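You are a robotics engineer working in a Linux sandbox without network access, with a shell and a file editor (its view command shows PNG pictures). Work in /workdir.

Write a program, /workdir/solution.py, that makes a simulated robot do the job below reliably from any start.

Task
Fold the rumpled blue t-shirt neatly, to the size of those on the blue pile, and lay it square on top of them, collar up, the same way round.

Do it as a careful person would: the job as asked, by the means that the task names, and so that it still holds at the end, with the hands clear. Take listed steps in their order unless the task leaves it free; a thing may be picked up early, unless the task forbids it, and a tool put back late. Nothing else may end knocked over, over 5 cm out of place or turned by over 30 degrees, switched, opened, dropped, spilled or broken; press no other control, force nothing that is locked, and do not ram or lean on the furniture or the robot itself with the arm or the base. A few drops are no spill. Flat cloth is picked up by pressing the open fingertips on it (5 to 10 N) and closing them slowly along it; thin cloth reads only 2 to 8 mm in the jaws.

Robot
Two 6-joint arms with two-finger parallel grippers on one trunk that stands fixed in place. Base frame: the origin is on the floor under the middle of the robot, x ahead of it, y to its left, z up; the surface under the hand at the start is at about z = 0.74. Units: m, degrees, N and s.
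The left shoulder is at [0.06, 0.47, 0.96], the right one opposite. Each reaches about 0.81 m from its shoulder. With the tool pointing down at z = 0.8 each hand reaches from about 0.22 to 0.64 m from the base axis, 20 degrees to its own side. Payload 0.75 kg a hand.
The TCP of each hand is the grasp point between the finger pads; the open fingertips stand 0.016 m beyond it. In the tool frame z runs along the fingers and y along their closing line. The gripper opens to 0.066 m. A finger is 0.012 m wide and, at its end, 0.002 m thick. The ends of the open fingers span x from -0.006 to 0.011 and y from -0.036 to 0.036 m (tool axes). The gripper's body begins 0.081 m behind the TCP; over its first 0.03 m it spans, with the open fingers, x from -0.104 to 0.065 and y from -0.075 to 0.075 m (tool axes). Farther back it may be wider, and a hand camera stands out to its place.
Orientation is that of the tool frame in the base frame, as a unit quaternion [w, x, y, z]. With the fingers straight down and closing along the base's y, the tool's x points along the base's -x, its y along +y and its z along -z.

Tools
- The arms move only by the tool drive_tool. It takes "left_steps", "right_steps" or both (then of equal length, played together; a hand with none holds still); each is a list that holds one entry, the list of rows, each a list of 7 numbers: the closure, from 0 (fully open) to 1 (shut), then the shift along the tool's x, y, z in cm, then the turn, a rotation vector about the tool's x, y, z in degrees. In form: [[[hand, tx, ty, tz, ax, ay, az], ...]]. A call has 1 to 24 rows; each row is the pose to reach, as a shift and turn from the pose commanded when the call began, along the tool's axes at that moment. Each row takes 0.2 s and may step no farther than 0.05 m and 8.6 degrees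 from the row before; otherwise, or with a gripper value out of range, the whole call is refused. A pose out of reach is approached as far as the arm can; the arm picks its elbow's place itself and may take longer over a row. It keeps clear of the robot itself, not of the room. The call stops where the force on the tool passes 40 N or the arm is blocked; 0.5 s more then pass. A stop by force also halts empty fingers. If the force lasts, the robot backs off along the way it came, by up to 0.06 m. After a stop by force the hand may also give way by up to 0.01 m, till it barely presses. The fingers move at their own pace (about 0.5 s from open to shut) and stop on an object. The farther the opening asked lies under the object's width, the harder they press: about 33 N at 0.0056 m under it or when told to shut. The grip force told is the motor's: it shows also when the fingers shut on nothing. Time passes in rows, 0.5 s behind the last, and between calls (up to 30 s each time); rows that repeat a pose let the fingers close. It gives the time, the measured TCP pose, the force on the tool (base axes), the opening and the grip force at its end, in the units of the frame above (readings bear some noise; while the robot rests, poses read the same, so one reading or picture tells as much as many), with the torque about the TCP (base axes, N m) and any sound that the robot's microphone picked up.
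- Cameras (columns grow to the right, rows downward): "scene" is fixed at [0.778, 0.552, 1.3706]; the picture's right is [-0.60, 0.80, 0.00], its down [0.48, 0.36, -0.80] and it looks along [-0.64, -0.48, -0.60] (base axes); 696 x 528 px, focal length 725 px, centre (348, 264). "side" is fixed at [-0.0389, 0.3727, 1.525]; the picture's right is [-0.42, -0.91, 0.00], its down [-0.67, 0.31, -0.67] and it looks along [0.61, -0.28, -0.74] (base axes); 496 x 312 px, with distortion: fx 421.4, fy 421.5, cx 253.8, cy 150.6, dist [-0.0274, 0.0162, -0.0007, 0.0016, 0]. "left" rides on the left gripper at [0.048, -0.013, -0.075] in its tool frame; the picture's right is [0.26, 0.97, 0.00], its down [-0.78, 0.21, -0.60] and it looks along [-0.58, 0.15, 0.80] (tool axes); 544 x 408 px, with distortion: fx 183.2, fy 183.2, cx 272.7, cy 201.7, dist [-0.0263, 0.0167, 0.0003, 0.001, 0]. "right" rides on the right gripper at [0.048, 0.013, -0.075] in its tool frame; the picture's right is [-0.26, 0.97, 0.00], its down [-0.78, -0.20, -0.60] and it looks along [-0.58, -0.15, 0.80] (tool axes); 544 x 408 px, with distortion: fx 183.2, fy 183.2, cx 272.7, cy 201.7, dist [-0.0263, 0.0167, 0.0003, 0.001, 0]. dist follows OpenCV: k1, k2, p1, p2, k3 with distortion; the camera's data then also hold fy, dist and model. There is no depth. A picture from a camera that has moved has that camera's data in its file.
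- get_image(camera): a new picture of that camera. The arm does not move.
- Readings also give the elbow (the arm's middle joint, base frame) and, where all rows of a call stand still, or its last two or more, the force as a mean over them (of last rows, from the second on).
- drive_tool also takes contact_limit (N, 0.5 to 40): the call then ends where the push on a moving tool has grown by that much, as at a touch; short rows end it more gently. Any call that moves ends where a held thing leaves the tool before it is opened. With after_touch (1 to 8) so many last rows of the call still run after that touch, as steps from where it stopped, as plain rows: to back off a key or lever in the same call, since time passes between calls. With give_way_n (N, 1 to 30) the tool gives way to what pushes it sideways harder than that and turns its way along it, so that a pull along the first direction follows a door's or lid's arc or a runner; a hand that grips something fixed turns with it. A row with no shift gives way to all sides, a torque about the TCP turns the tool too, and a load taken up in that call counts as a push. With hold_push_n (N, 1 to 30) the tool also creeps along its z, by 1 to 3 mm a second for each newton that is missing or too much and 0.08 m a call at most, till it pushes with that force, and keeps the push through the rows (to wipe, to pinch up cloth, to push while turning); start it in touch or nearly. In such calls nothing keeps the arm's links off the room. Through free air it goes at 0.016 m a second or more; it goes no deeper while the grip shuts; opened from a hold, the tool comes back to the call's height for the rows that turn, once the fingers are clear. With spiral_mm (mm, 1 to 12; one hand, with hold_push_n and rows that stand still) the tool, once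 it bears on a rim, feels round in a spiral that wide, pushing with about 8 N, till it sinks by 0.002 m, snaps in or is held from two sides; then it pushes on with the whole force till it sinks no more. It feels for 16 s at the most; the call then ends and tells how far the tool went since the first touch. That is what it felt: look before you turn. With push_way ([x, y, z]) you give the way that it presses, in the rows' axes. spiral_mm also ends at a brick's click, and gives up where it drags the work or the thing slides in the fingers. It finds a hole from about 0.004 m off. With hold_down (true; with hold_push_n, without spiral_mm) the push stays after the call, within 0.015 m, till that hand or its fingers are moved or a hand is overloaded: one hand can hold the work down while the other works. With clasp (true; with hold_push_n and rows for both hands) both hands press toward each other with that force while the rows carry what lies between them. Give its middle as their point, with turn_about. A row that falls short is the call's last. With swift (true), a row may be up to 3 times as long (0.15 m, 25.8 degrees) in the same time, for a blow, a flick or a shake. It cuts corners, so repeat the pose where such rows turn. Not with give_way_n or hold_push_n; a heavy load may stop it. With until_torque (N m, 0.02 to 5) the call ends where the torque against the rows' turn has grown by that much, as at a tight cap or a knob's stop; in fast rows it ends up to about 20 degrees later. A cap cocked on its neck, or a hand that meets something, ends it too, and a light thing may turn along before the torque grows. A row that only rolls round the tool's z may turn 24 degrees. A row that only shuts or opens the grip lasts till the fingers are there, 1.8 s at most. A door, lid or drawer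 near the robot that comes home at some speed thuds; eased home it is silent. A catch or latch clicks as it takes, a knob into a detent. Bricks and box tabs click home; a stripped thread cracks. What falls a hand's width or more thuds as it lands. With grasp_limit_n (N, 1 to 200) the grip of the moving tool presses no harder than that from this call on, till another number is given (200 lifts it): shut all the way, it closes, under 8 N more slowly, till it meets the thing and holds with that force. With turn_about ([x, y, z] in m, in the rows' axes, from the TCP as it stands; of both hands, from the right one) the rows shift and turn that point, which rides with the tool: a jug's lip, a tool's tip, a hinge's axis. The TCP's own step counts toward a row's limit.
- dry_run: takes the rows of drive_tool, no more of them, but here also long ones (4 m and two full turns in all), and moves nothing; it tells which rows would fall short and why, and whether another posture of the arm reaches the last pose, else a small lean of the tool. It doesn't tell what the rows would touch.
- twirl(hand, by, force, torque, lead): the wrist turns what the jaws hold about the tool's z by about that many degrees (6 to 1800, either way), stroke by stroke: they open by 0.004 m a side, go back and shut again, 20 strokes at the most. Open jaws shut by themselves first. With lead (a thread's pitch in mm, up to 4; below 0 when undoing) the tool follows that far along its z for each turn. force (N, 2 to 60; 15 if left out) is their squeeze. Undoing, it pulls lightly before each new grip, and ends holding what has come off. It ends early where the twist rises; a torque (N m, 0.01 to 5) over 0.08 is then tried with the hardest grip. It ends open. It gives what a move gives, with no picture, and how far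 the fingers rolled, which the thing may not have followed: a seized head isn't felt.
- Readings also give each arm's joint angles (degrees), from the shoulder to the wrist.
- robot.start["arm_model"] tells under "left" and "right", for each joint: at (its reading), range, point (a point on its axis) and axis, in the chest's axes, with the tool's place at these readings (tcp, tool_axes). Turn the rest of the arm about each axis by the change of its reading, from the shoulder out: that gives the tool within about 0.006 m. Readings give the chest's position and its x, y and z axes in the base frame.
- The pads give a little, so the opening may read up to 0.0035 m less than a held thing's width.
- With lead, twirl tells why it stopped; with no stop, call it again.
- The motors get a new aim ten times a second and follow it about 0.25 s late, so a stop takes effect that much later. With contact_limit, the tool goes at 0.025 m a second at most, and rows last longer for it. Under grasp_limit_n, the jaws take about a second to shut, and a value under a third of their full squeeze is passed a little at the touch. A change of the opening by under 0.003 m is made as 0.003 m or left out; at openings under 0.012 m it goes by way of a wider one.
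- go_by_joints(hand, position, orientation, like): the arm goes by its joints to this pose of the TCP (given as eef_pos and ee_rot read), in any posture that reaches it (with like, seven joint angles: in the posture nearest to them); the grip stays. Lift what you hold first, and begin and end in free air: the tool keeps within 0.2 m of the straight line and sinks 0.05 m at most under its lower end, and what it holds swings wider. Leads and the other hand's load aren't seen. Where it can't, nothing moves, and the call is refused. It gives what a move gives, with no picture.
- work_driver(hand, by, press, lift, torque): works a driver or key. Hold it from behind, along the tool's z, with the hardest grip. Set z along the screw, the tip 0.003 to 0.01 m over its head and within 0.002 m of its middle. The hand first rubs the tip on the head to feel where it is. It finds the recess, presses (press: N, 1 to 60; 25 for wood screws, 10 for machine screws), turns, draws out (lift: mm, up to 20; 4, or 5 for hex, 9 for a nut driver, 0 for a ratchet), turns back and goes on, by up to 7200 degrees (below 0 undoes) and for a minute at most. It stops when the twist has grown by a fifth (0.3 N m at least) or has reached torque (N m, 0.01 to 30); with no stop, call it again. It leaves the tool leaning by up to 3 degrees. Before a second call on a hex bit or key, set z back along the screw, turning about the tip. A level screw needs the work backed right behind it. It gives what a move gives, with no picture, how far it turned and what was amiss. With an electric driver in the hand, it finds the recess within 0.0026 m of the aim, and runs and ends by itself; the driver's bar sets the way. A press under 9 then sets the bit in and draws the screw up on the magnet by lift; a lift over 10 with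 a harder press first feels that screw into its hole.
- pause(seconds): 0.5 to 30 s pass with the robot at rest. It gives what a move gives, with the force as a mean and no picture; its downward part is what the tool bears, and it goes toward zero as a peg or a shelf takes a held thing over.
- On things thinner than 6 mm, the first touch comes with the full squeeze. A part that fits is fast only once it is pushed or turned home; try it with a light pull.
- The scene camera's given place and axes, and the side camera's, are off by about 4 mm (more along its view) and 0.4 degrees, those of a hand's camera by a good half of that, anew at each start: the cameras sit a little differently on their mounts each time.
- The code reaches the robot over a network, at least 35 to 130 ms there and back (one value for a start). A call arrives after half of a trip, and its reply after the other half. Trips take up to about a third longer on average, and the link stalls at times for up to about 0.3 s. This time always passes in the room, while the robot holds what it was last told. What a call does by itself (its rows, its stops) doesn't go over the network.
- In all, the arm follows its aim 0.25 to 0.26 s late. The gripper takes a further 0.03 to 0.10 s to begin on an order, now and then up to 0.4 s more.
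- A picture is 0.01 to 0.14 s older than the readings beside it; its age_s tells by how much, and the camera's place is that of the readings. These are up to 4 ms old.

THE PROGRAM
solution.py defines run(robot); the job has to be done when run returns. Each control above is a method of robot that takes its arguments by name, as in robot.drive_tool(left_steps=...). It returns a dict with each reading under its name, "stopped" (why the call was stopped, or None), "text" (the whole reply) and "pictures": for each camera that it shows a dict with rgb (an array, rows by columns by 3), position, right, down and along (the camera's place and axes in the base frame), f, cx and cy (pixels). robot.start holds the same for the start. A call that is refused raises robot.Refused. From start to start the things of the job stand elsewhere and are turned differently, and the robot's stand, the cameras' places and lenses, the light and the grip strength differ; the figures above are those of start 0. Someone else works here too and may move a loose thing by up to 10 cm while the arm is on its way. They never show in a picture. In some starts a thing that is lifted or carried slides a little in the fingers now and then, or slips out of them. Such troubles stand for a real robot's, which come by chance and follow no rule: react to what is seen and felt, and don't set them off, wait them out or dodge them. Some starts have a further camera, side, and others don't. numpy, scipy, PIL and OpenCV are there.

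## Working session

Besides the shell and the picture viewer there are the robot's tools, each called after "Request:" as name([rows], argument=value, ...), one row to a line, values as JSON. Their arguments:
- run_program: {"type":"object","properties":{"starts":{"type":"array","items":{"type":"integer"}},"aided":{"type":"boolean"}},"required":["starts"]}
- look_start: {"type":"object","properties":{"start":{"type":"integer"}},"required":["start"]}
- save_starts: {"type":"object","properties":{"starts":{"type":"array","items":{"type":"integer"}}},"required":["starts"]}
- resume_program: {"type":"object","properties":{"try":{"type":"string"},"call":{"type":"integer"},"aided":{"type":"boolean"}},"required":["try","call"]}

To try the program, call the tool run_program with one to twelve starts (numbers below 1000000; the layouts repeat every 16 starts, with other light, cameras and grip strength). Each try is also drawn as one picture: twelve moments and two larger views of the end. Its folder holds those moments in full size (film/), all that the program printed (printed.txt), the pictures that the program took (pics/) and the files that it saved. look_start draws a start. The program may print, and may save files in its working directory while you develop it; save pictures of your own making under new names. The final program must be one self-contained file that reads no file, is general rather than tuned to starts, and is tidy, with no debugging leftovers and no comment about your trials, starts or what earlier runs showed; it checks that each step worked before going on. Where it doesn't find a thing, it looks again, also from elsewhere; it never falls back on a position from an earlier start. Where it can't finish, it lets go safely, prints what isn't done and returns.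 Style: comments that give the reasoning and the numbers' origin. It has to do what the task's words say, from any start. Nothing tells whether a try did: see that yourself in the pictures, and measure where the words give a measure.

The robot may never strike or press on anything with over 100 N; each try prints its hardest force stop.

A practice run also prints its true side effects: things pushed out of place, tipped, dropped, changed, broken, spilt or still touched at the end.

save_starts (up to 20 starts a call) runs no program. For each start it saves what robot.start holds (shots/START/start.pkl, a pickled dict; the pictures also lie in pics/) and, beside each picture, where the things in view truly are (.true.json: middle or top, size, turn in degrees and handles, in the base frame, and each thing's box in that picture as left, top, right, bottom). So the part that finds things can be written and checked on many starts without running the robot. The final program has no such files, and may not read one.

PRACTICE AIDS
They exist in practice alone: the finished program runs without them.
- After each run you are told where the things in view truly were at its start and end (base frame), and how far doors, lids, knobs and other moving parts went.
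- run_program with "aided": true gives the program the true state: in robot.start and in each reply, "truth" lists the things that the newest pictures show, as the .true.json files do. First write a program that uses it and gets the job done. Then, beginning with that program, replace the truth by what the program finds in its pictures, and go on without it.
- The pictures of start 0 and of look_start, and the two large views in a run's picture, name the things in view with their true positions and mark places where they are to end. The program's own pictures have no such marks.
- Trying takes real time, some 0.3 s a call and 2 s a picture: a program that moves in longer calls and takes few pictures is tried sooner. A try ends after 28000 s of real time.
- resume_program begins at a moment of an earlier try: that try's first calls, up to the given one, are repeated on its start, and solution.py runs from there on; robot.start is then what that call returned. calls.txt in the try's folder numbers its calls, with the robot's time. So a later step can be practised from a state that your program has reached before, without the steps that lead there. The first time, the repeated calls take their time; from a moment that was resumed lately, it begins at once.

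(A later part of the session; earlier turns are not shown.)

```bash
cd /workdir && cat src/d_pile.py; cat src/z_debug.py; cat src/build.sh
```

```text
# ---------------------------------------------------------------------------------------------- the pile

RUN_UP = 0.04       # the fingers come down so far before the pile, more than the errors of its place and theirs


def shoulder_drop(left):
    return np.interp(np.abs(left), NECKLINE[:, 1], NECKLINE[:, 0])


def neckline(right, left):
    """The outline of collar and shoulders between two distances from the shirt's middle."""
    steps = np.unique(np.clip(np.r_[-NECKLINE[:, 1], NECKLINE[:, 1]], right, left))
    return np.c_[shoulder_drop(steps), steps]


def slid(centre, angle, spot, way, length):
    """Where a push at `spot` along `way` (in the pile's own axes) leaves the pile once its middle has gone `length`.

    A slowly pushed slab turns by the push's moment over the square of its radius of gyration, here 0.121 m.
    """
    turned = np.degrees(length * (spot[..., 0] * way[..., 1] - spot[..., 1] * way[..., 0]) / 0.121 ** 2)
    return centre + spin(way, angle + turned / 2) * (length * np.sinc(turned / 360))[..., None], angle + turned


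class Pile:
    """Keeps track of the pile, and slides it with the right hand's shut fingertips."""

    def __init__(self, arms, eyes):
        self.arms, self.eyes = arms, eyes
        self.frame = None       # its middle, and the way to its collar
        self.home = None        # set while it is pushed out of its place
        self.laden = False      # set once the shirt lies on it
        top = neckline(-PILE_HALF[1], PILE_HALF[1]) + [PILE_HALF[0], 0]
        self.outline = np.r_[top, PILE_HALF * [[-1, 1], [-1, -1]], top[:1]]

    def find(self, views):
        # Seen from aside, its outline lies some 12 mm under its top, or at its top with one more shirt on it.
        plan = self.eyes.plan([view for view in views if view.hand == 'right'], PILE_TOP - 0.012 * (not self.laden))
        frame, score = locate(plan.cloth, [self.outline], self.frame, 0.12, 20) if self.frame else (None, 0)
        if score < 0.6:     # search round each print; on the pile it lies 0.03 m below the middle
            labels, count = ndimage.label(ndimage.binary_dilation(plan.print > 0, iterations=6))
            for label in range(1, count + 1):
                spot = GRID[labels == label].mean(0)
                for angle in (0, 90, 180, -90) if np.sum(labels == label) * CELL ** 2 > 0.005 else ():
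                    found, fit = locate(plan.cloth, [self.outline], Frame(spot + 0.03 * unit(angle), angle), 0.04, 45)
                    if fit > score and found.own(spot)[0] < 0:
                        frame, score = found, fit
        say('pile', frame and frame.origin, frame and frame.angle, 'score', score)  #D
        if score > 0.4:
            self.frame = frame
        elif not self.laden:    # if the shirt hangs over and hides the outline, the reckoning of the pushes has to do
            raise Setback('the pile is not to be seen')

    def covers(self, points):
        return (np.abs(self.frame.own(points)) < PILE_HALF + 0.014).all(-1)

    def is_at(self, goal, slack=1):
        return (np.linalg.norm(self.frame.origin - goal.origin) < 0.022 * slack
                and abs(self.frame.angle - goal.angle) < 7 * slack)

    def best_push(self, goal, left_limit):
        """The first of the three pushes that come nearest to the goal, by a beam search; None if no push helps."""
        # The lowest shirt lies 0.007 m nearer to the collar than the outline. Pushes keep off the corners, where fingers slip.
        faces = [((up, -side * PILE_HALF[1]), (0, side)) for side in (1, -1) for up in np.linspace(-0.10, 0.10, 9)]
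        faces += [((0.007 - end * PILE_HALF[0], left), (end, 0)) for end in (1, -1) for left in np.linspace(-0.09, 0.09, 7)]
        pushes = [(*faces[0], 0)] + [(*face, length) for face in faces for length in np.arange(0.02, 0.10, 0.01)]
        spot, way, length = (np.array(part, float) for part in zip(*pushes))
        corners = self.outline[[0, -4, -3, -2]]
        centres, angles = self.frame.origin[None], np.array([self.frame.angle])
        costs, firsts = np.zeros(1), None
        for _ in range(3):
            total = costs[:, None] + 0.05 * length + 0.007 * (length > 0)
            for share in (0, 0.5, 1):
                centre, angle = slid(centres[:, None], angles[:, None], spot, way, share * length)
                # The fingers stay within reach, off the shirt and over the table, as they could catch on its edge.
                # The pile stays on the table and off the robot.
                tip = centre + spin(spot - RUN_UP * way, angle)
                excess = [np.linalg.norm(tip - SHOULDER['right'][:2], axis=-1) - 0.665, NEAREST_X - tip[..., 0],
                          tip[..., 1] + 0.02 - left_limit, 3 * (self.eyes.table[1, -1] + 0.005 - tip[..., 1])]
                if share:
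                    rim = centre[..., None, :] + spin(corners, angle[..., None])
                    excess += [rim[..., 1].max(-1) - max(left_limit, -0.085), NEAREST_X - 0.05 - rim[..., 0].min(-1),
                               self.eyes.table[1, -1] - 0.05 - rim[..., 1].min(-1)]
                total = total + np.maximum(excess, 0).sum(0) * (length > 0)
            miss = np.hypot(np.linalg.norm(centre - goal.origin, axis=-1), 0.12 * np.radians(angle - goal.angle))
            i, j = np.unravel_index(np.argsort(total + miss, axis=None)[:400], total.shape)
            centres, angles, costs = centre[i, j], angle[i, j], total[i, j]
            firsts = j if firsts is None else np.where(firsts[i], firsts[i], j)
        return (spot[firsts[0]], way[firsts[0]], length[firsts[0]]) if firsts[0] else None

    def push(self, spot, way, length):
        arms, start = self.arms, self.frame
        halfway = Frame(*slid(start.origin, start.angle, spot, way, length / 2))
        flip = 180 * round((bearing('right', halfway.at(*spot)) - halfway.angle - heading(way)) / 180)

        def pose(share, back, z):
            frame = Frame(*slid(start.origin, start.angle, spot, way, share * length))
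            tip, toward = raised(frame.at(*spot - back * way), z), frame.angle + heading(way)
            # Leaning, the fingers touch the lowest shirt only; near the platform the hand has no room for that.
            lean = 15 * (np.clip((tip[0] - NEAREST_X) / 0.06, 0, 1) if unit(toward)[0] > 0.3 else 1)
            return Way(tip, tool(toward + flip, lean, toward), 0)

        arms.move({'right': [arms.clear('right'), pose(0, RUN_UP, TABLE_Z + 0.14)]})
        arms.move({'right': [pose(0, RUN_UP, TABLE_Z + 0.025)]}, 0.02)
        z = TABLE_Z + 0.01 - np.clip(arms.lag('right')[2], -0.01, 0.015)
        arms.move({'right': [pose(0, RUN_UP, z)] + [pose(share, 0.008, z) for share in np.linspace(0, 1, 7)]}, 0.015)
        self.frame = Frame(*slid(start.origin, start.angle, spot, way, length))
        arms.move({'right': [pose(1, RUN_UP, TABLE_Z + 0.02), pose(1, RUN_UP + 0.005, TABLE_Z + 0.14)]}, 0.03)

    def slide_to(self, goal, left_limit):
        """Pushes and looks in turn, keeping to the right of y = left_limit."""
        for _ in range(7):
            push = None if self.is_at(goal) else self.best_push(goal, left_limit)
            say('push', push, 'goal', goal.origin, goal.angle, 'limit', left_limit)  #D
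            if not push:
                break
            self.home = self.home or self.frame
            self.push(*push)
            self.find(self.eyes.survey({'right': Eyes.POSTS['right']}))
        if not self.is_at(goal, slack=2):
            raise Setback('the pile has not slid to its place')

    def go_home(self):
        if self.home:
            self.slide_to(self.home, np.inf)
            self.home = None



import sys as _sys, time as _time, pickle as _pickle
np.set_printoptions(precision=3, suppress=True, linewidth=200, legacy='1.25')
VARIANT = 0


def say(*a):
    open('dbg.txt', 'a').write(' '.join(str(round(x, 3)) if isinstance(x, float) else str(x) for x in a) + '\n')


def dbg_pic(*cams):
    for c in cams:
        try:
            Logged.me.get_image(camera=c)
        except Logged.me.Refused:
            pass


class Logged:
    job = None

    def __init__(s, robot):
        global VARIANT
        s.r, s.start, s.Refused, s.log, s.t0, s.n = robot, robot.start, robot.Refused, [], _time.time(), 0
        Logged.me = s
        VARIANT = int(robot.start['pictures']['left']['rgb'].astype(int).sum()) // 7 % 12
        say('variant', VARIANT)

    def __getattr__(s, what):
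        def call(**k):
            names, f, paths = [], _sys._getframe(1), None
            while f:
                names.append(f.f_code.co_name)
                if f.f_code.co_name == 'drive': paths = f.f_locals['paths']
                f = f.f_back
            name = 'pic ' + k['camera'] if what == 'get_image' else 'look' if 'survey' in names else 'shut' if 'close_on_table' in names else \
                next((n for n in names if n in ('release', 'pinch', 'push', 'let_go', 'spread_out', 'fold_in_half', 'hang_by_foot', 'lay_on_pile')), names[2])
            try:
                rep = getattr(s.r, what)(**k)
            except s.Refused as e:
                if what != 'get_image': say('REFUSED', name, what, str(e)[:200])
                raise
            s.n += 1
            aims = {h: (paths[h][-1][:2] if paths and h in paths else Logged.job.arms.aim[h]) for h in SIDE}
            s.log.append((s.n, name, {a: v for a, v in rep.items() if a != 'pictures'}, aims))
            _pickle.dump(s.log, open('log.pkl', 'wb'))
            if what != 'get_image':
                o = f"[{s.n} {name} t={rep.get('t')} real={_time.time() - s.t0:.0f}] {what if what != 'drive_tool' else ''} {(rep.get('stopped') or '')[:70]}"
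                for h in SIDE:
                    if paths and h not in paths: continue
                    R = Rotation.from_quat(np.roll(rep[h + '_ee_rot'], -1)).as_matrix(); p = np.array(rep[h + '_eef_pos']) + TIP * R[:, 2]
                    o += f"\n    {h[0]} {p.round(3)} off {((p - aims[h][0]) * 1000).round(0)} F{np.round(rep[h + '_contact_force'])} w{rep[h + '_gripper_width']} " + ' '.join(v[:80] for a, v in rep.items() if a.startswith(h + ' hand'))
                    if paths:
                        w = min((float(slack(h, r[0], r[1][None, :, 2])[0]), i) for i, r in enumerate(paths[h]))
                        if w[0] < 1.5: o += f'\n   !! slack {name} {h} {paths[h][w[1]][0]} {w[0]:.1f}'
                say(o)
            return rep
        return call
cd /workdir/src
if [ "$1" = final ]; then cat [a-y]_*.py | grep -v '#D$' > ../solution.py; else cat [a-z]_*.py > ../solution.py; fi
cat [a-z]_*.py > ../dev/cur.py
```

```bash
cd /workdir && cat -n src/e_job.py
```

```text
     1	
     2	# --------------------------------------------------------------------------------------------- the shirt
     3	
     4	def rumpled_marks(cells):
     5	    """The heading across the rumpled shirt, its far hem corner, and a spot on the sleeve at its other end."""
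     6	    along = np.linalg.eigh(np.cov(cells.T))[1][:, 1]
     7	    frame = Frame([0, 0], heading(along * np.sign(along[1])) - 90)
     8	    far, left = frame.own(cells).T
     9	    # Its far side is nearly straight, and gives the heading better than its bulk does.
    10	    steps = np.arange(left.min() + 0.05, left.max() - 0.05, 0.005)
    11	    slope = theilslopes([far[np.abs(left - step) < 0.003].max() for step in steps], steps)[0]
    12	    yaw = frame.angle - np.degrees(np.arctan(slope)) - 2.2
    13	    shoulder, cuff = extreme(cells, yaw - 123), extreme(cells, yaw - 43)
    14	    return yaw, extreme(cells, yaw + 32), shoulder + 0.25 * (cuff - shoulder)
    15	
    16	
    17	class Pack:
    18	    """The shirt where it lies folded in half, front up, with the fold (its "foot") toward the robot."""
    19	
    20	    def __init__(self, plan, mask):
    21	        lower_edge = np.array([(0.08, 1), (0, 1), (0, -1), (0.08, -1)]) * [1, SHIRT_WIDTH / 2]
    22	        foot, score = locate(plan.cloth, [lower_edge], Frame(GRID[mask].mean(0) - 0.17 * unit(-12), -12), 0.11, 28, depth=0.03)
    23	        self.found = score > 0.6 and (plan.print[mask] > 0).any()
    24	        # Wrinkles make the foot narrower than the shirt. It ends at the first gap; a sleeve may lie beyond that.
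    25	        out = np.arange(0.2, 0.256, 0.001)
    26	        left, right = (out[np.argmax(np.r_[read(plan.cloth, foot.at(0.03, side * out[:-1])) < 0, True])] for side in (1, -1))
    27	        self.frame, self.width = Frame(foot.at(0, (left - right) / 2), foot.angle), min(left + right, SHIRT_WIDTH)
    28	        self.cells = self.frame.own(GRID[mask])
    29	        # The seams tell where the upper layer lies; its outline would not, as the hem reaches as far.
    30	        front, clearness = locate(plan.seams, SEAMS, Frame(self.frame.at(PACK_LENGTH, 0), foot.angle), 0.04, 8, 0.007, True)
    31	        self.open = clearness > 0.23     # about 0.5 with the collar in view, 0.1 while it lies doubled over the print
    32	        self.length, self.middle = self.frame.own(front.origin)
    33	        # A slanting fold both tilts the collar and sets it aside.
    34	        self.skew = (np.radians(front.angle - foot.angle) + self.middle / self.length) / 2
    35	        self.shoulder = self.frame.own(front.at(shoulder_drop(SHOULDER_GRIP), SHOULDER_GRIP))
    36	        self.hem_showing = self.cells[np.abs(self.cells[:, 1] - self.shoulder[1]) < 0.002, 0].max(initial=0) - self.shoulder[0]
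    37	        say('pack foot', self.frame.origin, foot.angle, score, 'width', self.width, 'collar', np.array([self.length, self.middle]), front.angle - foot.angle, 'skew', np.degrees(self.skew), 'clear', clearness, 'hem', self.hem_showing, 'foot', [round(self.fold(u), 3) for u in (0.21, 0.137, 0, -0.137, -0.21)])  #D
    38	        self.front = front  #D
    39	
    40	    def fold(self, left):
    41	        """Where the fold lies, so far to the left of the middle; it is not quite straight."""
    42	        return np.clip(self.cells[np.abs(self.cells[:, 1] - left) < 0.008, 0].min(initial=1), -0.02, 0.04)
    43	
    44	    def ready(self, hangs):
    45	        """Square, smooth, and short enough for one pinch to take the hem along with the shoulder. Each further hang gains less."""
    46	        skew, wrinkled, hem = ((0, 0, np.inf), (3, 0.018, 0.01), (4.5, 0.025, 0.005), (np.inf, np.inf, -np.inf))[min(hangs, 3)]
    47	        return (abs(np.degrees(self.skew)) <= skew and self.width > SHIRT_WIDTH - wrinkled and self.hem_showing > hem
    48	                and (self.open or hangs > 2))
    49	
    50	
    51	class Job:
    52	    def __init__(self, robot):
    53	        self.arms = Arms(robot)
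    54	        self.eyes = Eyes(self.arms)
    55	        self.pile = Pile(self.arms, self.eyes)
    56	        self.foot_hangs = 0
    57	
    58	    @property
    59	    def edge(self):
    60	        return self.eyes.table[0, -1]
    61	
    62	    def pinch(self, plan, grips, flat=SIDE, rows=2, dip=0, least=0.001):
    63	        """Pinches the cloth with each hand: {hand: (spot, yaw, least lean, gap)}. It should read `least` in the jaws.
    64	
    65	        From close above, the hand's camera shows where the cloth lies against the fingers, whatever the arm's error.
    66	        That steers the hands that are to grip by a `flat` edge; raised edges show shifted, and serve only as a check.
    67	        """
    68	        arms, spots = self.arms, {hand: grip[0] for hand, grip in grips.items()}
    69	
    70	        def over(height):
    71	            tips = {hand: raised(spots[hand], TABLE_Z + height) for hand in grips}
    72	            return {hand: [Way(tips[hand], self.eyes.levelled(hand, tips[hand], pinching(hand, spots[hand], yaw, lean), dip), gap)]
    73	                    for hand, (_, yaw, lean, gap) in grips.items()}
    74	
    75	        for attempt in range(3):
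    76	            arms.move(over(0.09), lean=False)
    77	            arms.move(over(0.035), 0.025, lean=False)
    78	            for hand in grips if attempt == 0 else ():
    79	                shift, agreement = drift(plan, self.eyes.close_up(hand), spots[hand])
    80	                say('pinch', hand, spots[hand], 'shift', shift, 'agree', agreement)  #D
    81	                if agreement < 0.5:
    82	                    raise Setback('the shirt does not lie where it was seen')
    83	                spots[hand] = spots[hand] + shift * (hand in flat)
    84	            for height in (0.02, 0.005):
    85	                arms.move(over(height), 0.02, offset=True, lean=False)
    86	            dbg_pic(*grips)  #D
    87	            arms.close_on_table(grips, rows)
    88	            arms.holding |= {hand for hand in grips if not arms.empty(hand) and (arms.width(hand) >= least or attempt == 2)}
    89	            grips = {hand: grip for hand, grip in grips.items() if hand not in arms.holding}
    90	            if not grips:
    91	                return
    92	            arms.release({hand: [0, 0] for hand in grips})
    93	        raise Setback('the fingers do not get hold of the cloth')
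    94	
    95	    def spread_out(self, plan, mask):
    96	        """Lifts the shirt by its far side and draws it out over the table. The right hand keeps the sleeve."""
    97	        arms = self.arms
    98	        yaw, corner, sleeve = rumpled_marks(GRID[mask])
    99	        say('marks', yaw, corner, sleeve, np.linalg.norm(corner - sleeve))  #D
   100	        corner = corner - spin([0.002, 0.006], yaw)
   101	        self.pinch(plan, {'left': (corner, yaw, 0, 0.05), 'right': (sleeve, yaw - 10, 0, 0.05)}, flat=['left'], rows=3)
   102	        arms.move({hand: [Way(arms.tip(hand) + [0, 0, 0.1])] for hand in SIDE})
   103	        # It hangs just in front of the table, as there is no height to clear it; 0.555 m apart, the grips are taut.
   104	        front, ahead = self.edge - 0.03, tool(0)
   105	        arms.move({'left': [Way([0.38, 0.53, 1.05], ahead), Way([0.33, 0.53, 1.34], ahead), Way([front, 0.555, 1.34], ahead)],
   106	                   'right': [Way([0.38, 0, 1.07], ahead), Way([0.33, 0, 1.37], ahead), Way([front, 0, 1.37], ahead)]})
   107	        # The right hand runs out of reach at x = 0.68, so it stays up and draws the collar to 0.31 m from the edge.
   108	        height, hem = 0.917 + (self.edge - 0.125) / 0.79, min(self.edge + 0.54, 0.775)
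   109	        paths = {'left': [[front, 0.555, 1.09], [self.edge + 0.18, 0.555, 0.93], [hem - 0.07, 0.555, 0.85]],
   110	                 'right': [[front, 0, 1.12], [self.edge + 0.2, 0, height - 0.02], [0.667, 0, height]]}
   111	        arms.move({hand: [Way(tip, ahead) for tip in path] for hand, path in paths.items()})
   112	        arms.move({'left': [Way([hem, 0.555, TABLE_Z + 0.035], ahead)], 'right': [Way([0.677, 0, 0.95], ahead)]}, 0.03)
   113	        arms.release({'left': [-0.01, 0.02]})
   114	
   115	    def take_near_shoulder(self):
   116	        """Pinches the free shoulder with the left hand. Gives that grip's distance from the shirt's middle."""
   117	        plan = self.eyes.plan(self.eyes.survey({'left': [([0.40, 0.33, 1.13], tool(-15)), ([0.36, 0.16, 1.08], tool(-30, 5))]}),
   118	                              CLOTH_Z)
   119	        dbg_pic('scene')  #D
   120	        plan.cloth[self.pile.covers(GRID)] = 0
   121	        frame, score = locate(plan.cloth, [neckline(-0.26, 0.07)], Frame([self.edge + 0.31, -0.03], -90), 0.15, 45)
   122	        say('neckline', frame.origin, frame.angle, score)  #D
   123	        if score < 0.6:
   124	            raise Setback('the collar has not come to lie open')
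   125	        for out in np.arange(0.235, 0.15, -0.005):
   126	            spot = frame.at(shoulder_drop(out) - 0.01, -out)
   127	            if spot[0] > max(NEAREST_X, self.edge + 0.018):
   128	                break
   129	        self.pinch(plan, {'left': (spot, frame.angle + 105, 0, 0.045)})
   130	        return out
   131	
   132	    def fold_in_half(self, out):
   133	        """Hangs the shirt by its shoulders, lays its lower half down toward the robot and its upper half on that."""
   134	        arms = self.arms
   135	        upper = 0.256                   # from the grips to the fold: the pile's length less the shoulders' slope
   136	        fold = max(NEAREST_X + 0.015, self.edge + 0.035)
   137	        hem = fold + 0.565 - upper      # the grips hang 0.60 m over the hem, which is dragged by 0.035 m
   138	        # The right hand holds its sleeve about 0.31 m from the middle, where the shirt is shorter. It goes as far left as it
   139	        # can. The hands part 0.01 m more than the cloth is long, as the least slack lets it sag and wrinkle.
   140	        longer = {'left': 0.003 + 0.4 * (0.235 - out), 'right': -0.037}
   141	        y = {'right': SHOULDER['right'][1] + np.sqrt(0.68 ** 2 - (hem - 0.07) ** 2)}
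   142	        y['left'] = y['right'] + 0.32 + out
   143	        say('half: fold', fold, 'hem', hem, 'upper', upper, 'y', y, 'out', out)  #D
   144	
   145	        def path(*points):
   146	            """Waypoints from (x, height over the table), each hand's farther from the table along the cloth."""
   147	            return {hand: [Way([x + longer[hand] * max(x - fold, 0) * slant / np.hypot(max(x - fold, 0) * slant, z), y[hand],
   148	                                TABLE_Z + z + longer[hand] * z / np.hypot(max(x - fold, 0) * slant, z)], tool(-90))
   149	                           for x, z, slant in points] for hand in SIDE}
   150	
   151	        arms.move({'left': [Way(arms.tip('left') + [0, 0, 0.08])]})
   152	        top = path((0.50, 0.64, 0))
   153	        arms.move({'left': [Way([0.28, 0.13, 1.10], tool(-30)), Way([0.36, y['left'] - 0.08, 1.33], tool(-65))] + top['left'],
   154	                   'right': [Way([0.60, -0.03, 1.15], tool(-30)), Way([0.54, y['right'], 1.31], tool(-65))] + top['right']})
   155	        arms.move(path((hem - 0.01, 0.64, 0)), 0.015)
   156	        dbg_pic('scene')  #D
   157	        arms.move(path((hem - 0.045, 0.57, 0)), 0.03)
   158	        arms.follow(path((hem - 0.16, 0.46, 0), (fold - 0.035, upper + 0.02, 0)), 0.03)
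   159	        dbg_pic('scene')  #D
   160	        arms.follow(path((fold - 0.035, upper - 0.005, 0), (fold + 0.1, upper - 0.08, 1), (fold + upper - 0.06, 0.09, 1),
   161	                         (fold + upper, 0.025, 1)), 0.03)
   162	        arms.release({hand: [0.02, 0] for hand in SIDE})
   163	
   164	    def hang_by_foot(self, plan, pack):
   165	        """Hangs the pack by its fold and lays it down, collar first. The new fold runs through the two grips."""
   166	        arms = self.arms
   167	        # A pinch up to 0.014 m inside the fold keeps the length; farther in, it takes the rest off the upper layer.
   168	        lengths = {hand: pack.length - pack.skew * side * FOOT_GRIP - pack.fold(side * FOOT_GRIP) for hand, side in SIDE.items()}
   169	        wanted = min(PACK_LENGTH, min(lengths.values()) + 0.012) if self.foot_hangs and pack.open else np.inf
   170	        inside = {hand: np.clip(0.014 + length - wanted, 0.008, 0.06) for hand, length in lengths.items()}
   171	        wrinkled = (SHIRT_WIDTH - pack.width) / 2
   172	        spots = {hand: pack.frame.at(pack.fold(side * FOOT_GRIP) + inside[hand], side * (FOOT_GRIP - wrinkled))
   173	                 for hand, side in SIDE.items()}
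   174	        say('foot', inside, spots)  #D
   175	        self.pinch(plan, {hand: (spots[hand], pack.frame.angle - 90 * side, 0, 0.045) for hand, side in SIDE.items()})
   176	        self.foot_hangs += 1
   177	        # The hands part by what the wrinkles hold, and by 0.016 m to make up for their lag; the knit gives 2 N for each 0.01 m.
   178	        middle = (arms.tip('left') + arms.tip('right')) / 2
   179	        half = np.linalg.norm(arms.tip('left') - arms.tip('right')) / 2 + wrinkled + 0.008
   180	        # The pack lands turned toward the right hand, and as far from the pile as lets that hand reach its shoulder (0.685 m).
   181	        angle = -21
   182	        x = max(NEAREST_X, self.edge) - spin([0, -FOOT_GRIP], angle)[0]
   183	        shoulder = Frame([x, 0], angle).at(0.31, -PILE_HALF[1]) - SHOULDER['right'][:2]
   184	        foot = Frame([x, np.sqrt(0.685 ** 2 - shoulder[0] ** 2) - shoulder[1]], angle)
   185	        end = 0.006 + 0.7 * np.mean(list(inside.values()))
   186	
   187	        def held(frame, z):
   188	            return {hand: Way(raised(frame.at(0, side * half), TABLE_Z + z), tool(frame.angle - 90 * side)) for hand, side in SIDE.items()}
   189	
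   190	        def path(*points):
   191	            return both(held(Frame(foot.at(end + up, 0), angle), z) for up, z in points)
   192	
   193	        arms.move({hand: [Way(arms.tip(hand) + [0, 0, 0.06])] for hand in SIDE}, 0.035)
   194	        arms.move(both([held(Frame(middle[:2] + 0.12 * unit(pack.frame.angle), pack.frame.angle), 0.27),
   195	                        *(held(Frame(foot.at(end + up, 0), angle), z) for up, z in ((0.29, 0.44), (0.37, 0.415)))]), 0.035)
   196	        dbg_pic('scene')  #D
   197	        # The hands stay a little farther out than they are high, so that the cloth is drawn along and does not curl under.
   198	        arms.move(path((0.37, 0.365)), 0.02)
   199	        arms.follow(path((0.32, 0.31), (0.165, 0.175), (0.015, 0.05), (0, 0.02)))
   200	        arms.release({hand: [0, 0] for hand in SIDE})
   201	
   202	    def lay_on_pile(self, plan, pack):
   203	        """Hangs the pack by the line of its right-hand fold and lays it on the pile: left side first, then back over that."""
   204	        arms, pile = self.arms, self.pile.frame
   205	        line, angle = pack.middle - PILE_HALF[1] - 0.003, pack.frame.angle
   206	        length = max(pack.length, SHIRT_LENGTH - pack.length)
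   207	        # The right hand closes square to the shoulder's edge. The inner finger starts 0.02 m inside it; the outer one
   208	        # stands lower by a layer's thickness and sweeps the hem in, so that both layers are held.
   209	        yaw, gap = {'left': -90, 'right': 70}, 0.055
   210	        spot = pack.frame.at(*pack.shoulder) + (gap / 2 - 0.02) * unit(angle + yaw['right'] - 90)
   211	        self.pinch(plan, {'right': (spot, angle + yaw['right'], 0, gap)}, rows=3, dip=-3)
   212	        self.pinch(plan, {'left': (pack.frame.at(pack.fold(line) + 0.008, line), angle + yaw['left'], 12, 0.045)})
   213	        middle, span = (arms.tip('left') + arms.tip('right')) / 2, np.linalg.norm(arms.tip('left') - arms.tip('right')) + 0.014
   214	        say('span', span, 'L', pack.length, 'hem', pack.hem_showing, 'hangs', self.foot_hangs)  #D
   215	
   216	        def aloft(*points):
   217	            return {hand: [Way(raised(Frame([x, y], turned).at(-side * span / 2, 0), z), tool(turned + yaw[hand]))
   218	                           for x, y, z, turned in points] for hand, side in SIDE.items()}
   219	
   220	        def above(*points):
   221	            """Waypoints from (left of the pile's middle, height over its top, lean of the right hand)."""
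   222	            ways = {hand: [] for hand in SIDE}
   223	            for left, z, lean in points:
   224	                # High over the pile, both hands keep back as far as the left one needs to reach.
   225	                ups = 0.009 - length / 2 - np.arange(0, 0.06, 0.002)
   226	                reach = np.linalg.norm(raised(pile.at(ups, left), PILE_TOP + z) - SHOULDER['left'], axis=1)
   227	                up = ups[np.argmin(np.maximum(reach, STRETCH - 0.004))]
   228	                ways['left'].append(Way(raised(pile.at(up, left), PILE_TOP + z), tool(pile.angle + yaw['left'])))
   229	                ways['right'].append(Way(raised(pile.at(up + span, left + 0.005), PILE_TOP + z), tool(pile.angle + yaw['right'], lean, pile.angle + 90)))
   230	            return ways
   231	
   232	        arms.move({hand: [Way(arms.tip(hand) + [0, 0, 0.06])] for hand in SIDE}, 0.03)
   233	        dbg_pic('scene', 'side', 'right')  #D
   234	        arms.move(aloft((middle[0], middle[1] + 0.01, 1.02, angle), (middle[0], middle[1] + 0.03, 1.14, angle - 10),
   235	                        (0.42, -0.03, 1.31, -45)), 0.03)
   236	        dbg_pic('scene', 'side')  #D
   237	        arms.move(above((-0.10, 0.54, 0)), 0.02)
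   238	        arms.robot.pause(seconds=1.0)
   239	        dbg_pic('scene', 'side', 'left')  #D
   240	        arms.move(above((-0.09, 0.505, 0)), 0.025)
   241	        arms.follow(above((0, 0.415, 0)))
   242	        dbg_pic('left', 'right')  #D
   243	        arms.follow(above((0.08, 0.335, 0), (0.154, 0.255, 0)))
   244	        dbg_pic('scene', 'side', 'left', 'right')  #D
   245	        arms.follow(above((0.112, 0.185, 0), (0.024, 0.097, 10), (-0.065, 0.049, 20), (0.015 - PILE_HALF[1], 0.025, 30)))
   246	        dbg_pic('side', 'left', 'right')  #D
   247	        self.pile.laden = True
   248	        arms.release({hand: -0.02 * unit(pile.angle + 90) for hand in SIDE})
   249	        say('laid on', pile.origin, pile.angle)  #D
   250	        arms.move({'left': [Way([0.38, 0.05, 1.02], tool(-40, 10), 0), Way(*Eyes.POSTS['left'][0])]})
   251	
   252	    def stack_faults(self):
   253	        """Looks down on the pile and names what is amiss with the shirt on it."""
   254	        pile = self.pile.frame
   255	        posts = [(raised(pile.origin + [ahead, 0], 1.16), tool(0)) for ahead in (-0.1, 0.06)]
   256	        plan = self.eyes.plan(self.eyes.survey({'right': posts}), PILE_TOP + 0.015)
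   257	        front, score = locate(plan.print, [PRINT], Frame(pile.at(PILE_HALF[0], 0), pile.angle), 0.1, 20, depth=0.008)
   258	        shift = pile.own(front.at(*PRINT[:3].mean(0))) - PRINT[:3].mean(0) - [PILE_HALF[0], 0]
   259	        overhang = max(((np.abs(pile.own(GRID[mask])) - PILE_HALF).max() for mask in patches(plan.cloth > 0)), default=0)
   260	        say('stack', shift, front.angle - pile.angle, score, 'overhang', overhang)  #D
   261	        checks = {'its front does not show on top': score < 0.3, 'it lies off the middle': np.abs(shift).max() > 0.025,
   262	                  'it lies askew': abs(front.angle - pile.angle) > 8, 'it sticks out over the pile': overhang > 0.025}
   263	        return [fault for fault, found in checks.items() if found]
   264	
   265	    def next_step(self):
   266	        views = self.eyes.survey()
   267	        self.pile.find(views)
   268	        plan = self.eyes.plan(views, CLOTH_Z)
   269	        plan.cloth[self.pile.covers(GRID)] = 0
   270	        masks = patches(plan.cloth > 0)
   271	        if not masks:
   272	            raise Setback('the shirt is not to be seen')
   273	        pack = Pack(plan, masks[0])
   274	        turned = Frame([0.35 + 0.4 * self.edge, -0.315], -79)
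   275	        if not pack.found:
   276	            self.spreads = getattr(self, 'spreads', 0) + 1  #D
   277	            if self.spreads > 2: raise SystemExit  #D
   278	            self.pile.go_home()
   279	            self.foot_hangs = 0
   280	            self.spread_out(plan, masks[0])
   281	            self.fold_in_half(self.take_near_shoulder())
   282	        elif not self.pile.is_at(turned, slack=2):
   283	            self.pile.slide_to(turned, GRID[masks[0]][:, 1].min())
   284	        elif not pack.ready(self.foot_hangs):
   285	            self.hang_by_foot(plan, pack)
   286	        else:
   287	            self.lay_on_pile(plan, pack)
   288	
   289	    def let_go(self):
   290	        """Lays what the hands still hold down in the middle of the table, and takes them away open."""
   291	        arms = self.arms
   292	        held, arms.holding = arms.holding, set()
   293	        if any(arms.tip(hand)[2] > TABLE_Z + 0.05 for hand in held):
   294	            middle = np.mean([arms.tip(hand) for hand in held], 0)
   295	            place = np.array([0.45, 0.15 + 0.15 * np.mean([SIDE[hand] for hand in held])])
   296	            with suppress(Setback):
   297	                arms.move({hand: [Way(raised(place + (arms.tip(hand) - middle)[:2], z), tool(heading(spin(arms.aim[hand][1][:2, 1], -90))))
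   298	                                  for z in (middle[2], TABLE_Z + 0.05)] for hand in held})
   299	        with suppress(Setback):
   300	            arms.release({hand: [0, 0] for hand in SIDE if hand in held or arms.tip(hand)[2] < TABLE_Z + 0.1})
   301	
   302	    def attempt(self, step):
   303	        """Runs a step and gives its result. After a setback, the hands are left empty and clear."""
   304	        try:
   305	            return step()
   306	        except Setback as trouble:
   307	            print('Setback:', trouble)
   308	            say('SETBACK', trouble)  #D
   309	            self.let_go()
   310	        except SystemExit: self.stop = True  #D
   311	
   312	
   313	def run(robot):
   314	    robot = Logged(robot)  #D
   315	    job = Job(robot)
   316	    Logged.job = job  #D
   317	    for _ in range(10):
   318	        if getattr(job, 'stop', 0): break  #D
   319	        if not job.pile.laden:
   320	            job.attempt(job.next_step)
   321	    if job.pile.laden: job.attempt(job.stack_faults); dbg_pic('scene', 'side')  #D
   322	    for _ in range(2):
   323	        job.attempt(job.pile.go_home)
   324	    faults = job.attempt(job.stack_faults) if job.pile.laden else ['it is not on the pile']
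   325	    if faults is None:
   326	        print('The shirt was laid on the pile, but the result could not be checked.')
   327	    elif faults:
   328	        print('Not done with the shirt:', '; '.join(faults))
   329	    else:
   330	        print('The shirt lies folded on the pile.')
   331	    if job.pile.home:
   332	        print('Not done: the pile is not back in its place.')
```

```bash
cd /workdir && cat dev/mock2.py; cat dev/stk.py; cat dev/nv.py; cat dev/t9.py; cat dev/t26.py
```

```text
import sys,pickle,json,os,numpy as np
src=open('/workdir/dev/mock.py').read(); exec(src[:src.index("EV={}")])
os.makedirs('/tmp/mock',exist_ok=True); os.chdir('/tmp/mock')
for n in sys.argv[1:] or ['0']:
    if os.path.exists('dbg.txt'): os.remove('dbg.txt')
    g={}; argv=sys.argv; exec(compile(open('/workdir/dev/nv.py').read().replace("exec(open('/workdir/dev/cur.py').read())",""),'nv','exec').co_consts and open('/workdir/dev/cur.py').read(),g)
    keep=g['say']; exec(open('/workdir/dev/nv.py').read().replace("exec(open('/workdir/dev/cur.py').read())",""),g); g['say']=keep
    d=g['glob'].glob(f'/workdir/runs/01[23]_start{n}')[0]; L=[x for k,x in g['events'](d) if k=='look']; e=g['E'](); V0=e.group(L[0]); V1=e.group(L[1])
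    GRID,Frame,cv2=g['GRID'],g['Frame'],g['cv2']; S={'stage':0}
    def fill(img,pts): cv2.fillPoly(img,[np.round((pts-g['GRID_ORIGIN'])/0.002)[:,::-1].astype(np.int32)],1)
    class P: pass
    real_plan=g['Eyes'].plan
    def plan(self,views,z):
        job=g['Logged'].job
        if S['stage']==0: return real_plan(self,[v for v in V0 if v.hand in {w.hand for w in views}],z)
        if S['stage']==1: return real_plan(self,V1,z)
        p=P(); p.cloth=-np.ones(GRID.shape[:2],np.float32); p.print=p.cloth.copy(); f=job.pile.frame; p.seams=0*p.cloth
        fill(p.cloth,f.at(*job.pile.outline.T)); fill(p.print,f.at(*(g['PRINT']+[0.177,0]).T))
        if not job.pile.laden:
            k=S['pack']; top=g['neckline'](-0.3,0.3); top[:,0]=np.minimum(top[:,0],0 if S['stage']>2 else -0.07)
            fill(p.cloth,k.at(*np.r_[top,[(-0.24,0.3),(-0.24,0.247),(-0.342,0.247),(-0.342,-0.247),(-0.24,-0.247),(-0.24,-0.3)]].T)); fill(p.print,k.at(*(g['PRINT']-[0.005,0]).T)); S['stage']>2 and fill(p.cloth,k.at(*np.array([(-0.012,0.247),(-0.1,0.247),(-0.1,-0.247),(-0.012,-0.247)]).T))
            if S['stage']>2:
                for l in g['SEAMS']: cv2.polylines(p.seams,[np.round((k.at(*l.T)-g['GRID_ORIGIN'])/0.002)[:,::-1].astype(np.int32)],False,1,3)
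        return p
    g['Eyes'].plan=plan; g['drift']=lambda *a:(np.zeros(2),1.0); g['calibrate']=lambda v,t,d:t.update(e.table)
    def view(self,hand,white=None):
        v=P(); v.hand=hand; v.wrist=np.eye(3); v.error=np.zeros(3); self.white[hand]=1; return v
    g['Eyes'].view=view
    def wrap(name,stage,dx=None):
        f=getattr(g['Job'],name)
        def w(self,*a):
            r=f(self,*a); S['stage']=stage
            if dx is not None:
                m=(self.arms.tip('left')+self.arms.tip('right'))/2; d_=self.arms.tip('left')-self.arms.tip('right'); a_=g['heading'](d_)-90; S['pack']=Frame(m[:2]+dx*g['unit'](a_)+[0,0.025 if stage==2 else 0],a_)
            return r
        setattr(g['Job'],name,w)
    wrap('spread_out',1); wrap('fold_in_half',2,0.08); wrap('hang_by_foot',3,0.332)
    m=M(int(n)%16); g['run'](m)
    print(n,'t',round(m.t,1)); print(''.join(l[:170].rstrip()+'\n' for l in open('dbg.txt') if ('!!' in l or 'SETB' in l or (os.environ.get('V') and l[0] not in ' ['))),end='')
exec(open('/workdir/dev/nv.py').read())
import re
np.set_printoptions(precision=3,suppress=True,linewidth=220,legacy='1.25')
# the pack before the lay (P=1) or the stack right after it
ims=[]
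for d in dirs(sys.argv[1]):
    t=open(d+'/dbg.txt').read(); m=re.search(r'laid on \[ *(\S+) +(\S+) *\] (\S+)\n\[(\d+)',t)
    if not m: continue
    cx,cy,a,n=map(float,m.groups()); L=[g for k,g in events(d) if k=='look' and g]; e=E(); e.group(L[0]); sl=re.findall(r'\nspan (.*)',t)[-1]
    before=[g for g in L if g[0][3]<n][-1]; after=[g for g in L if g[0][3]>n][0]
    if os.environ.get('P'):
        V=e.group(before); cv=Canvas(V,0.745,BASE,(0.23,0.75),(-0.22,0.52),0.0012); cv.text(nm(d)); ims.append(cv.im)
        for p in re.findall(r'pinch \w+ \[ *(\S+) +(\S+) *\]',t)[-2:]: cv.dot(np.array(p,float))
        continue
    f=Frame([cx,cy],a); V=e.group([it for it in after if it[0]=='right'][:2]); cv=Canvas(V,float(os.environ.get('Z',0.795)),f,(-0.25,0.22),(-0.19,0.19),0.001,power=12); cv.line(f.at(*Pile(None,None).outline.T)); cv.text(nm(d)); cv.text(sl,1); ims.append(cv.im)
    lg=pickle.load(open(d+'/log.pkl','rb')); last=[x for x in lg if x[0]<n and x[1]=='lay_on_pile'][-1]
    for h in SIDE: cv.dot(pose_of(last[2],h)[0],(255,0,0),3)
    tr=[x for x in lg if x[0]<=after[1][3] and x[2].get('truth')]
    if tr:
        tr=tr[-1][2]['truth']; s=[x for x in tr if x['name']=='blue t-shirt'][0]; b=sorted([x for x in tr if x['name'].startswith('folded')],key=lambda x:-x['centre'][2])[0]; g=Frame(b['centre'][:2],b['yaw']+90-180*round((b['yaw']+90-a)/180))
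        print(nm(d),sl,'| pile',f.origin,round(a),'true-mine',f.own(g.origin),round(g.angle-a,1),'| neck',g.own(np.array(s['neck'][:2])),'corners',*sorted(g.own(np.array(s['corners'])[:,:2]),key=lambda p:np.arctan2(p[1],p[0])),s['top_z'])
        for c in s['corners']: cv.dot(c,(0,160,0),3)
        cv.dot(s['neck'],(0,160,0),3)
sheet(ims,int(sys.argv[2]))
import sys,glob,pickle,os,json,time
exec(open('/workdir/dev/cur.py').read())
sys.path.insert(0,'/workdir/dev')
from geo import load
def say(*a): print('     ',' '.join(str(round(x, 3)) if isinstance(x, float) else str(x) for x in a))
def dirs(run):
    ds=sorted([d for r in run.split(',') for d in glob.glob(f'/workdir/runs/{r}*')],key=lambda d:(d.split('/')[-1][:3],int(''.join(c for c in d.split('start')[-1].split('_')[0] if c.isdigit()))))
    if os.environ.get('S'): ds=[d for d in ds if d.split('start')[-1] in os.environ['S'].split(',')]
    return ds
def nm(d): return d.split('/')[-1].replace('_start',' s')
def events(d):
    """list of ('look',[(cam,file,reading)]) and ('pic',name of preceding call,(cam,file,reading))"""
    lg=pickle.load(open(d+'/log.pkl','rb')); fs={c:sorted(glob.glob(f'{d}/pics/*_{c}.png'))[1:] for c in('left','right','side','scene')}
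    out=[]; prev=None; cur=None; last=None
    for e in lg:
        if e[1].startswith('pic'):
            c=e[1][4:]; f=fs[c].pop(0); it=(c,f,dict(prev,**e[2]),e[0])
            if cur is not None: cur.append(it)
            else: out.append((last,[it]))
        elif e[1].startswith('look'):
            if cur is None or (last=='look' and len([x for x in cur if x[0]==cur[0][0]])>=2 and 0): cur=[]; out.append(('look',cur))
        else: cur=None
        if 'left_eef_pos' in e[2]: prev=e[2]; last=e[1]
    return out
def pose_of(r,h):
    R=Rotation.from_quat(np.roll(r[h+'_ee_rot'],-1)).as_matrix(); return np.array(r[h+'_eef_pos'])+TIP*R[:,2],R
class E(Eyes):
    def __init__(s): Eyes.__init__(s,None)
    def v(s,it,close=False):
        v=View(load(it[1]),it[0],*pose_of(it[2],it[0]),s.wrist_error[it[0]],s.white[it[0]] if close else None); s.white[it[0]]=v.white; return v
    def group(s,g):
        views=[s.v(it) for it in g if it[0] in SIDE]; known=len(s.table)==4
        calibrate(views,s.table,0.7 if known else 3.0)
        if not known: s.wrist_error={h:np.mean([v.wrist.T@v.error for v in views if v.hand==h],0) for h in SIDE}
        return views
class Canvas:
    def __init__(s,views,z,frame,up,left,res,power=4):
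        s.f,s.up,s.left,s.res=frame,up,left,res
        U,W=np.meshgrid(np.arange(up[1],up[0],-res),np.arange(left[1],left[0],-res),indexing='ij'); pts=raised(frame.at(U,W),z); tot=0; wt=1e-9
        for v in views:
            way=pts-v.pose()[0]; w=((v.sample(~v.hidden,pts)>0.99)*(way[...,2]**2/np.sum(way**2,-1))**power)[...,None]; tot=tot+w*v.sample(v.rgb,pts); wt=wt+w
        s.im=np.clip(tot/wt*1.05,0,255).astype(np.uint8).copy()
    def px(s,p):
        o=s.f.own(np.asarray(p,float)[...,:2]); return np.round(np.stack([(s.left[1]-o[...,1])/s.res,(s.up[1]-o[...,0])/s.res],-1)).astype(np.int32)
    def line(s,pts,c=(255,0,0)): cv2.polylines(s.im,[s.px(pts)],False,c,1)
    def dot(s,p,c=(255,0,0),r=2): cv2.circle(s.im,tuple(int(x) for x in s.px(p)),r,c,-1)
    def text(s,t,row=0): cv2.putText(s.im,t,(3,14+15*row),0,0.45,(255,0,0),1)
def sheet(ims,cols):
    ims=list(ims); h=max(i.shape[0] for i in ims); w=max(i.shape[1] for i in ims)
    ims=[np.pad(i,((0,h-i.shape[0]),(0,w-i.shape[1]),(0,0))) for i in ims]
    while len(ims)%cols: ims.append(np.zeros_like(ims[0]))
    cv2.imwrite(os.environ.get('O','/workdir/dev/v.png'),np.vstack([np.hstack(ims[i:i+cols]) for i in range(0,len(ims),cols)])[:,:,::-1])
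BASE=Frame([0,0],0)
exec(open('/workdir/dev/nv.py').read())
import re
np.set_printoptions(precision=3,suppress=True,linewidth=250,legacy='1.25')
def say(*a): pass
out={}
for d in dirs(sys.argv[1]):
    EV=events(d); e=E(); lg=pickle.load(open(d+'/log.pkl','rb')); first=True; t=open(d+'/dbg.txt').read(); rows=[]
    looks=[g for kk,g in EV if kk=='look' and len(g)>=4 and {'left','right'}<={x[0] for x in g}]
    for i,g in enumerate(looks):
        V=e.group(g)
        if i==0: continue
        nxt=next((x[1] for x in lg if x[0]>g[-1][3] and x[1] in('hang_by_foot','lay_on_pile','push','spread_out')),None)
        if nxt not in('hang_by_foot','lay_on_pile'): continue
        P=Pile(None,e)
        try: P.find(V)
        except Setback: continue
        rows.append((g[0][3],nxt,V,P.frame,dict(e.table),{h:v.copy() for h,v in e.wrist_error.items()}))
        plan=e.plan(V,CLOTH_Z); plan.cloth[P.covers(GRID)]=0; m=patches(plan.cloth>0)
        if not m: continue
        k=Pack(plan,m[0]); c=k.cells[(k.cells[:,0]<0.035)&(k.cells[:,0]>0.015)][:,1]
        sp=[np.linalg.norm(pose_of(x[2],'left')[0]-pose_of(x[2],'right')[0]) for x in lg if x[0]>g[-1][3] and x[1]==nxt][:9]
        print(nm(d),'out',re.findall(r'out (\S+)',t)[:1],'edge %.3f'%e.table[0,-1],nxt,'sides',np.array([c.max(),c.min()]),'width %.3f'%(c.max()-c.min()),'spans',np.array(sp))
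    out[nm(d)]=rows
for k,rows in out.items():
    for r in rows:
        for v in r[2]: v.rgb=v.rgb.astype(np.float16); v.light=v.light.astype(np.float16); v.blueness=v.blueness.astype(np.float16)
pickle.dump({k:[(n,x,[vars(v) for v in V],vars(f),tb,we) for n,x,V,f,tb,we in rows] for k,rows in out.items()},open('/tmp/packs_%s.pkl'%sys.argv[1],'wb'))
exec(open('/workdir/dev/pk.py').read())
def say(*a): pass
np.set_printoptions(precision=0,suppress=True,linewidth=250,legacy='1.25')
for name,V,e,P,tr in packs(sys.argv[1],'hung'):
    plan=e.plan(V,CLOTH_Z); plan.cloth[P.covers(GRID)]=0; k=Pack(plan,patches(plan.cloth>0)[0])
    H=np.array([k.cells[np.abs(k.cells[:,1]-u)<0.003,0].max(initial=0) for u in (0.2,-0.2)])
    oc=k.frame.own(np.array(tr['own_corners'])[:2,:2]); nk=k.frame.own(np.array(tr['neck'][:2]))
    hs=np.interp(k.shoulder[1],[-0.2,0.2],H[::-1])-k.shoulder[0]
    print(name,'L %.0f mid %.0f ang %.1f skew %.1f'%(1000*k.length,1000*k.middle,k.front.angle-k.frame.angle,np.degrees(k.skew)),'H',1000*H,'hemskew %.1f'%np.degrees((H[0]-H[1])/0.4),'sum %.0f'%(1000*(k.length+H.mean())),'show %.0f line %.0f'%(1000*k.hem_showing,1000*hs),'| true hem',1000*oc.ravel(),'neck',1000*nk,'w %.0f'%(1000*k.width))
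```

```bash
cd /workdir && python dev/stk.py 021 4 2>&1 | cut -c1-330
```

```text
021 s608 0.304 L 0.319 hem 0.039 hangs 3 | pile [ 0.43  -0.336] -77 true-mine [ 0.007 -0.002] -0.3 | neck [0.106 0.031] corners [-0.185 -0.133] [ 0.156 -0.132] [0.147 0.138] [-0.206  0.142] 0.824
021 s609 0.32 L 0.345 hem 0.016 hangs 1 | pile [ 0.446 -0.314] -80 true-mine [-0.004  0.002] 0.1 | neck [ 0.158 -0.027] corners [-0.176 -0.131] [ 0.14  -0.165] [0.165 0.116] [-0.161  0.141] 0.819
021 s610 0.307 L 0.333 hem 0.045 hangs 2 | pile [ 0.428 -0.328] -81 true-mine [ 0.001 -0.004] -0.3 | neck [ 0.156 -0.004] corners [-0.141 -0.154] [ 0.186 -0.126] [0.119 0.141] [-0.181  0.12 ] 0.833
021 s611 0.321 L 0.341 hem 0.033 hangs 1 | pile [ 0.431 -0.325] -84 true-mine [-0.005  0.005] 0.6 | neck [0.159 0.011] corners [-0.161 -0.128] [ 0.169 -0.178] [0.185 0.124] [-0.145  0.122] 0.825
021 s612 0.318 L 0.339 hem 0.009 hangs 3 | pile [ 0.423 -0.331] -75 true-mine [-0.002  0.001] 0.4 | neck [ 0.163 -0.004] corners [-0.153 -0.136] [ 0.167 -0.158] [0.166 0.11 ] [-0.157  0.127] 0.832
021 s613 0.319 L 0.34 hem 0.013 hangs 1 | pile [ 0.429 -0.318] -75 true-mine [ 0.005 -0.002] 0.0 | neck [ 0.18 -0.02] corners [-0.148 -0.136] [ 0.168 -0.156] [0.191 0.108] [-0.133  0.133] 0.821
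021 s614 0.305 L 0.345 hem 0.014 hangs 1 | pile [ 0.419 -0.31 ] -77 true-mine [ 0.009 -0.   ] -0.5 | neck [ 0.147 -0.018] corners [-0.179 -0.131] [ 0.139 -0.149] [0.146 0.107] [-0.185  0.13 ] 0.824
021 s615 0.312 L 0.348 hem 0.016 hangs 1 | pile [ 0.451 -0.33 ] -75 true-mine [0.001 0.002] -0.9 | neck [0.155 0.005] corners [-0.165 -0.146] [ 0.16  -0.143] [0.142 0.123] [-0.181  0.123] 0.833
021 s617 0.301 L 0.325 hem 0.032 hangs 2 | pile [ 0.421 -0.316] -78 true-mine [0.006 0.002] -0.5 | neck [ 0.13  -0.009] corners [-0.171 -0.151] [ 0.145 -0.156] [0.155 0.119] [-0.189  0.143] 0.83
021 s622 0.317 L 0.346 hem 0.03 hangs 1 | pile [ 0.438 -0.317] -78 true-mine [-0.001  0.004] 0.6 | neck [ 0.167 -0.023] corners [-0.164 -0.142] [ 0.171 -0.157] [0.161 0.121] [-0.133  0.139] 0.833
```

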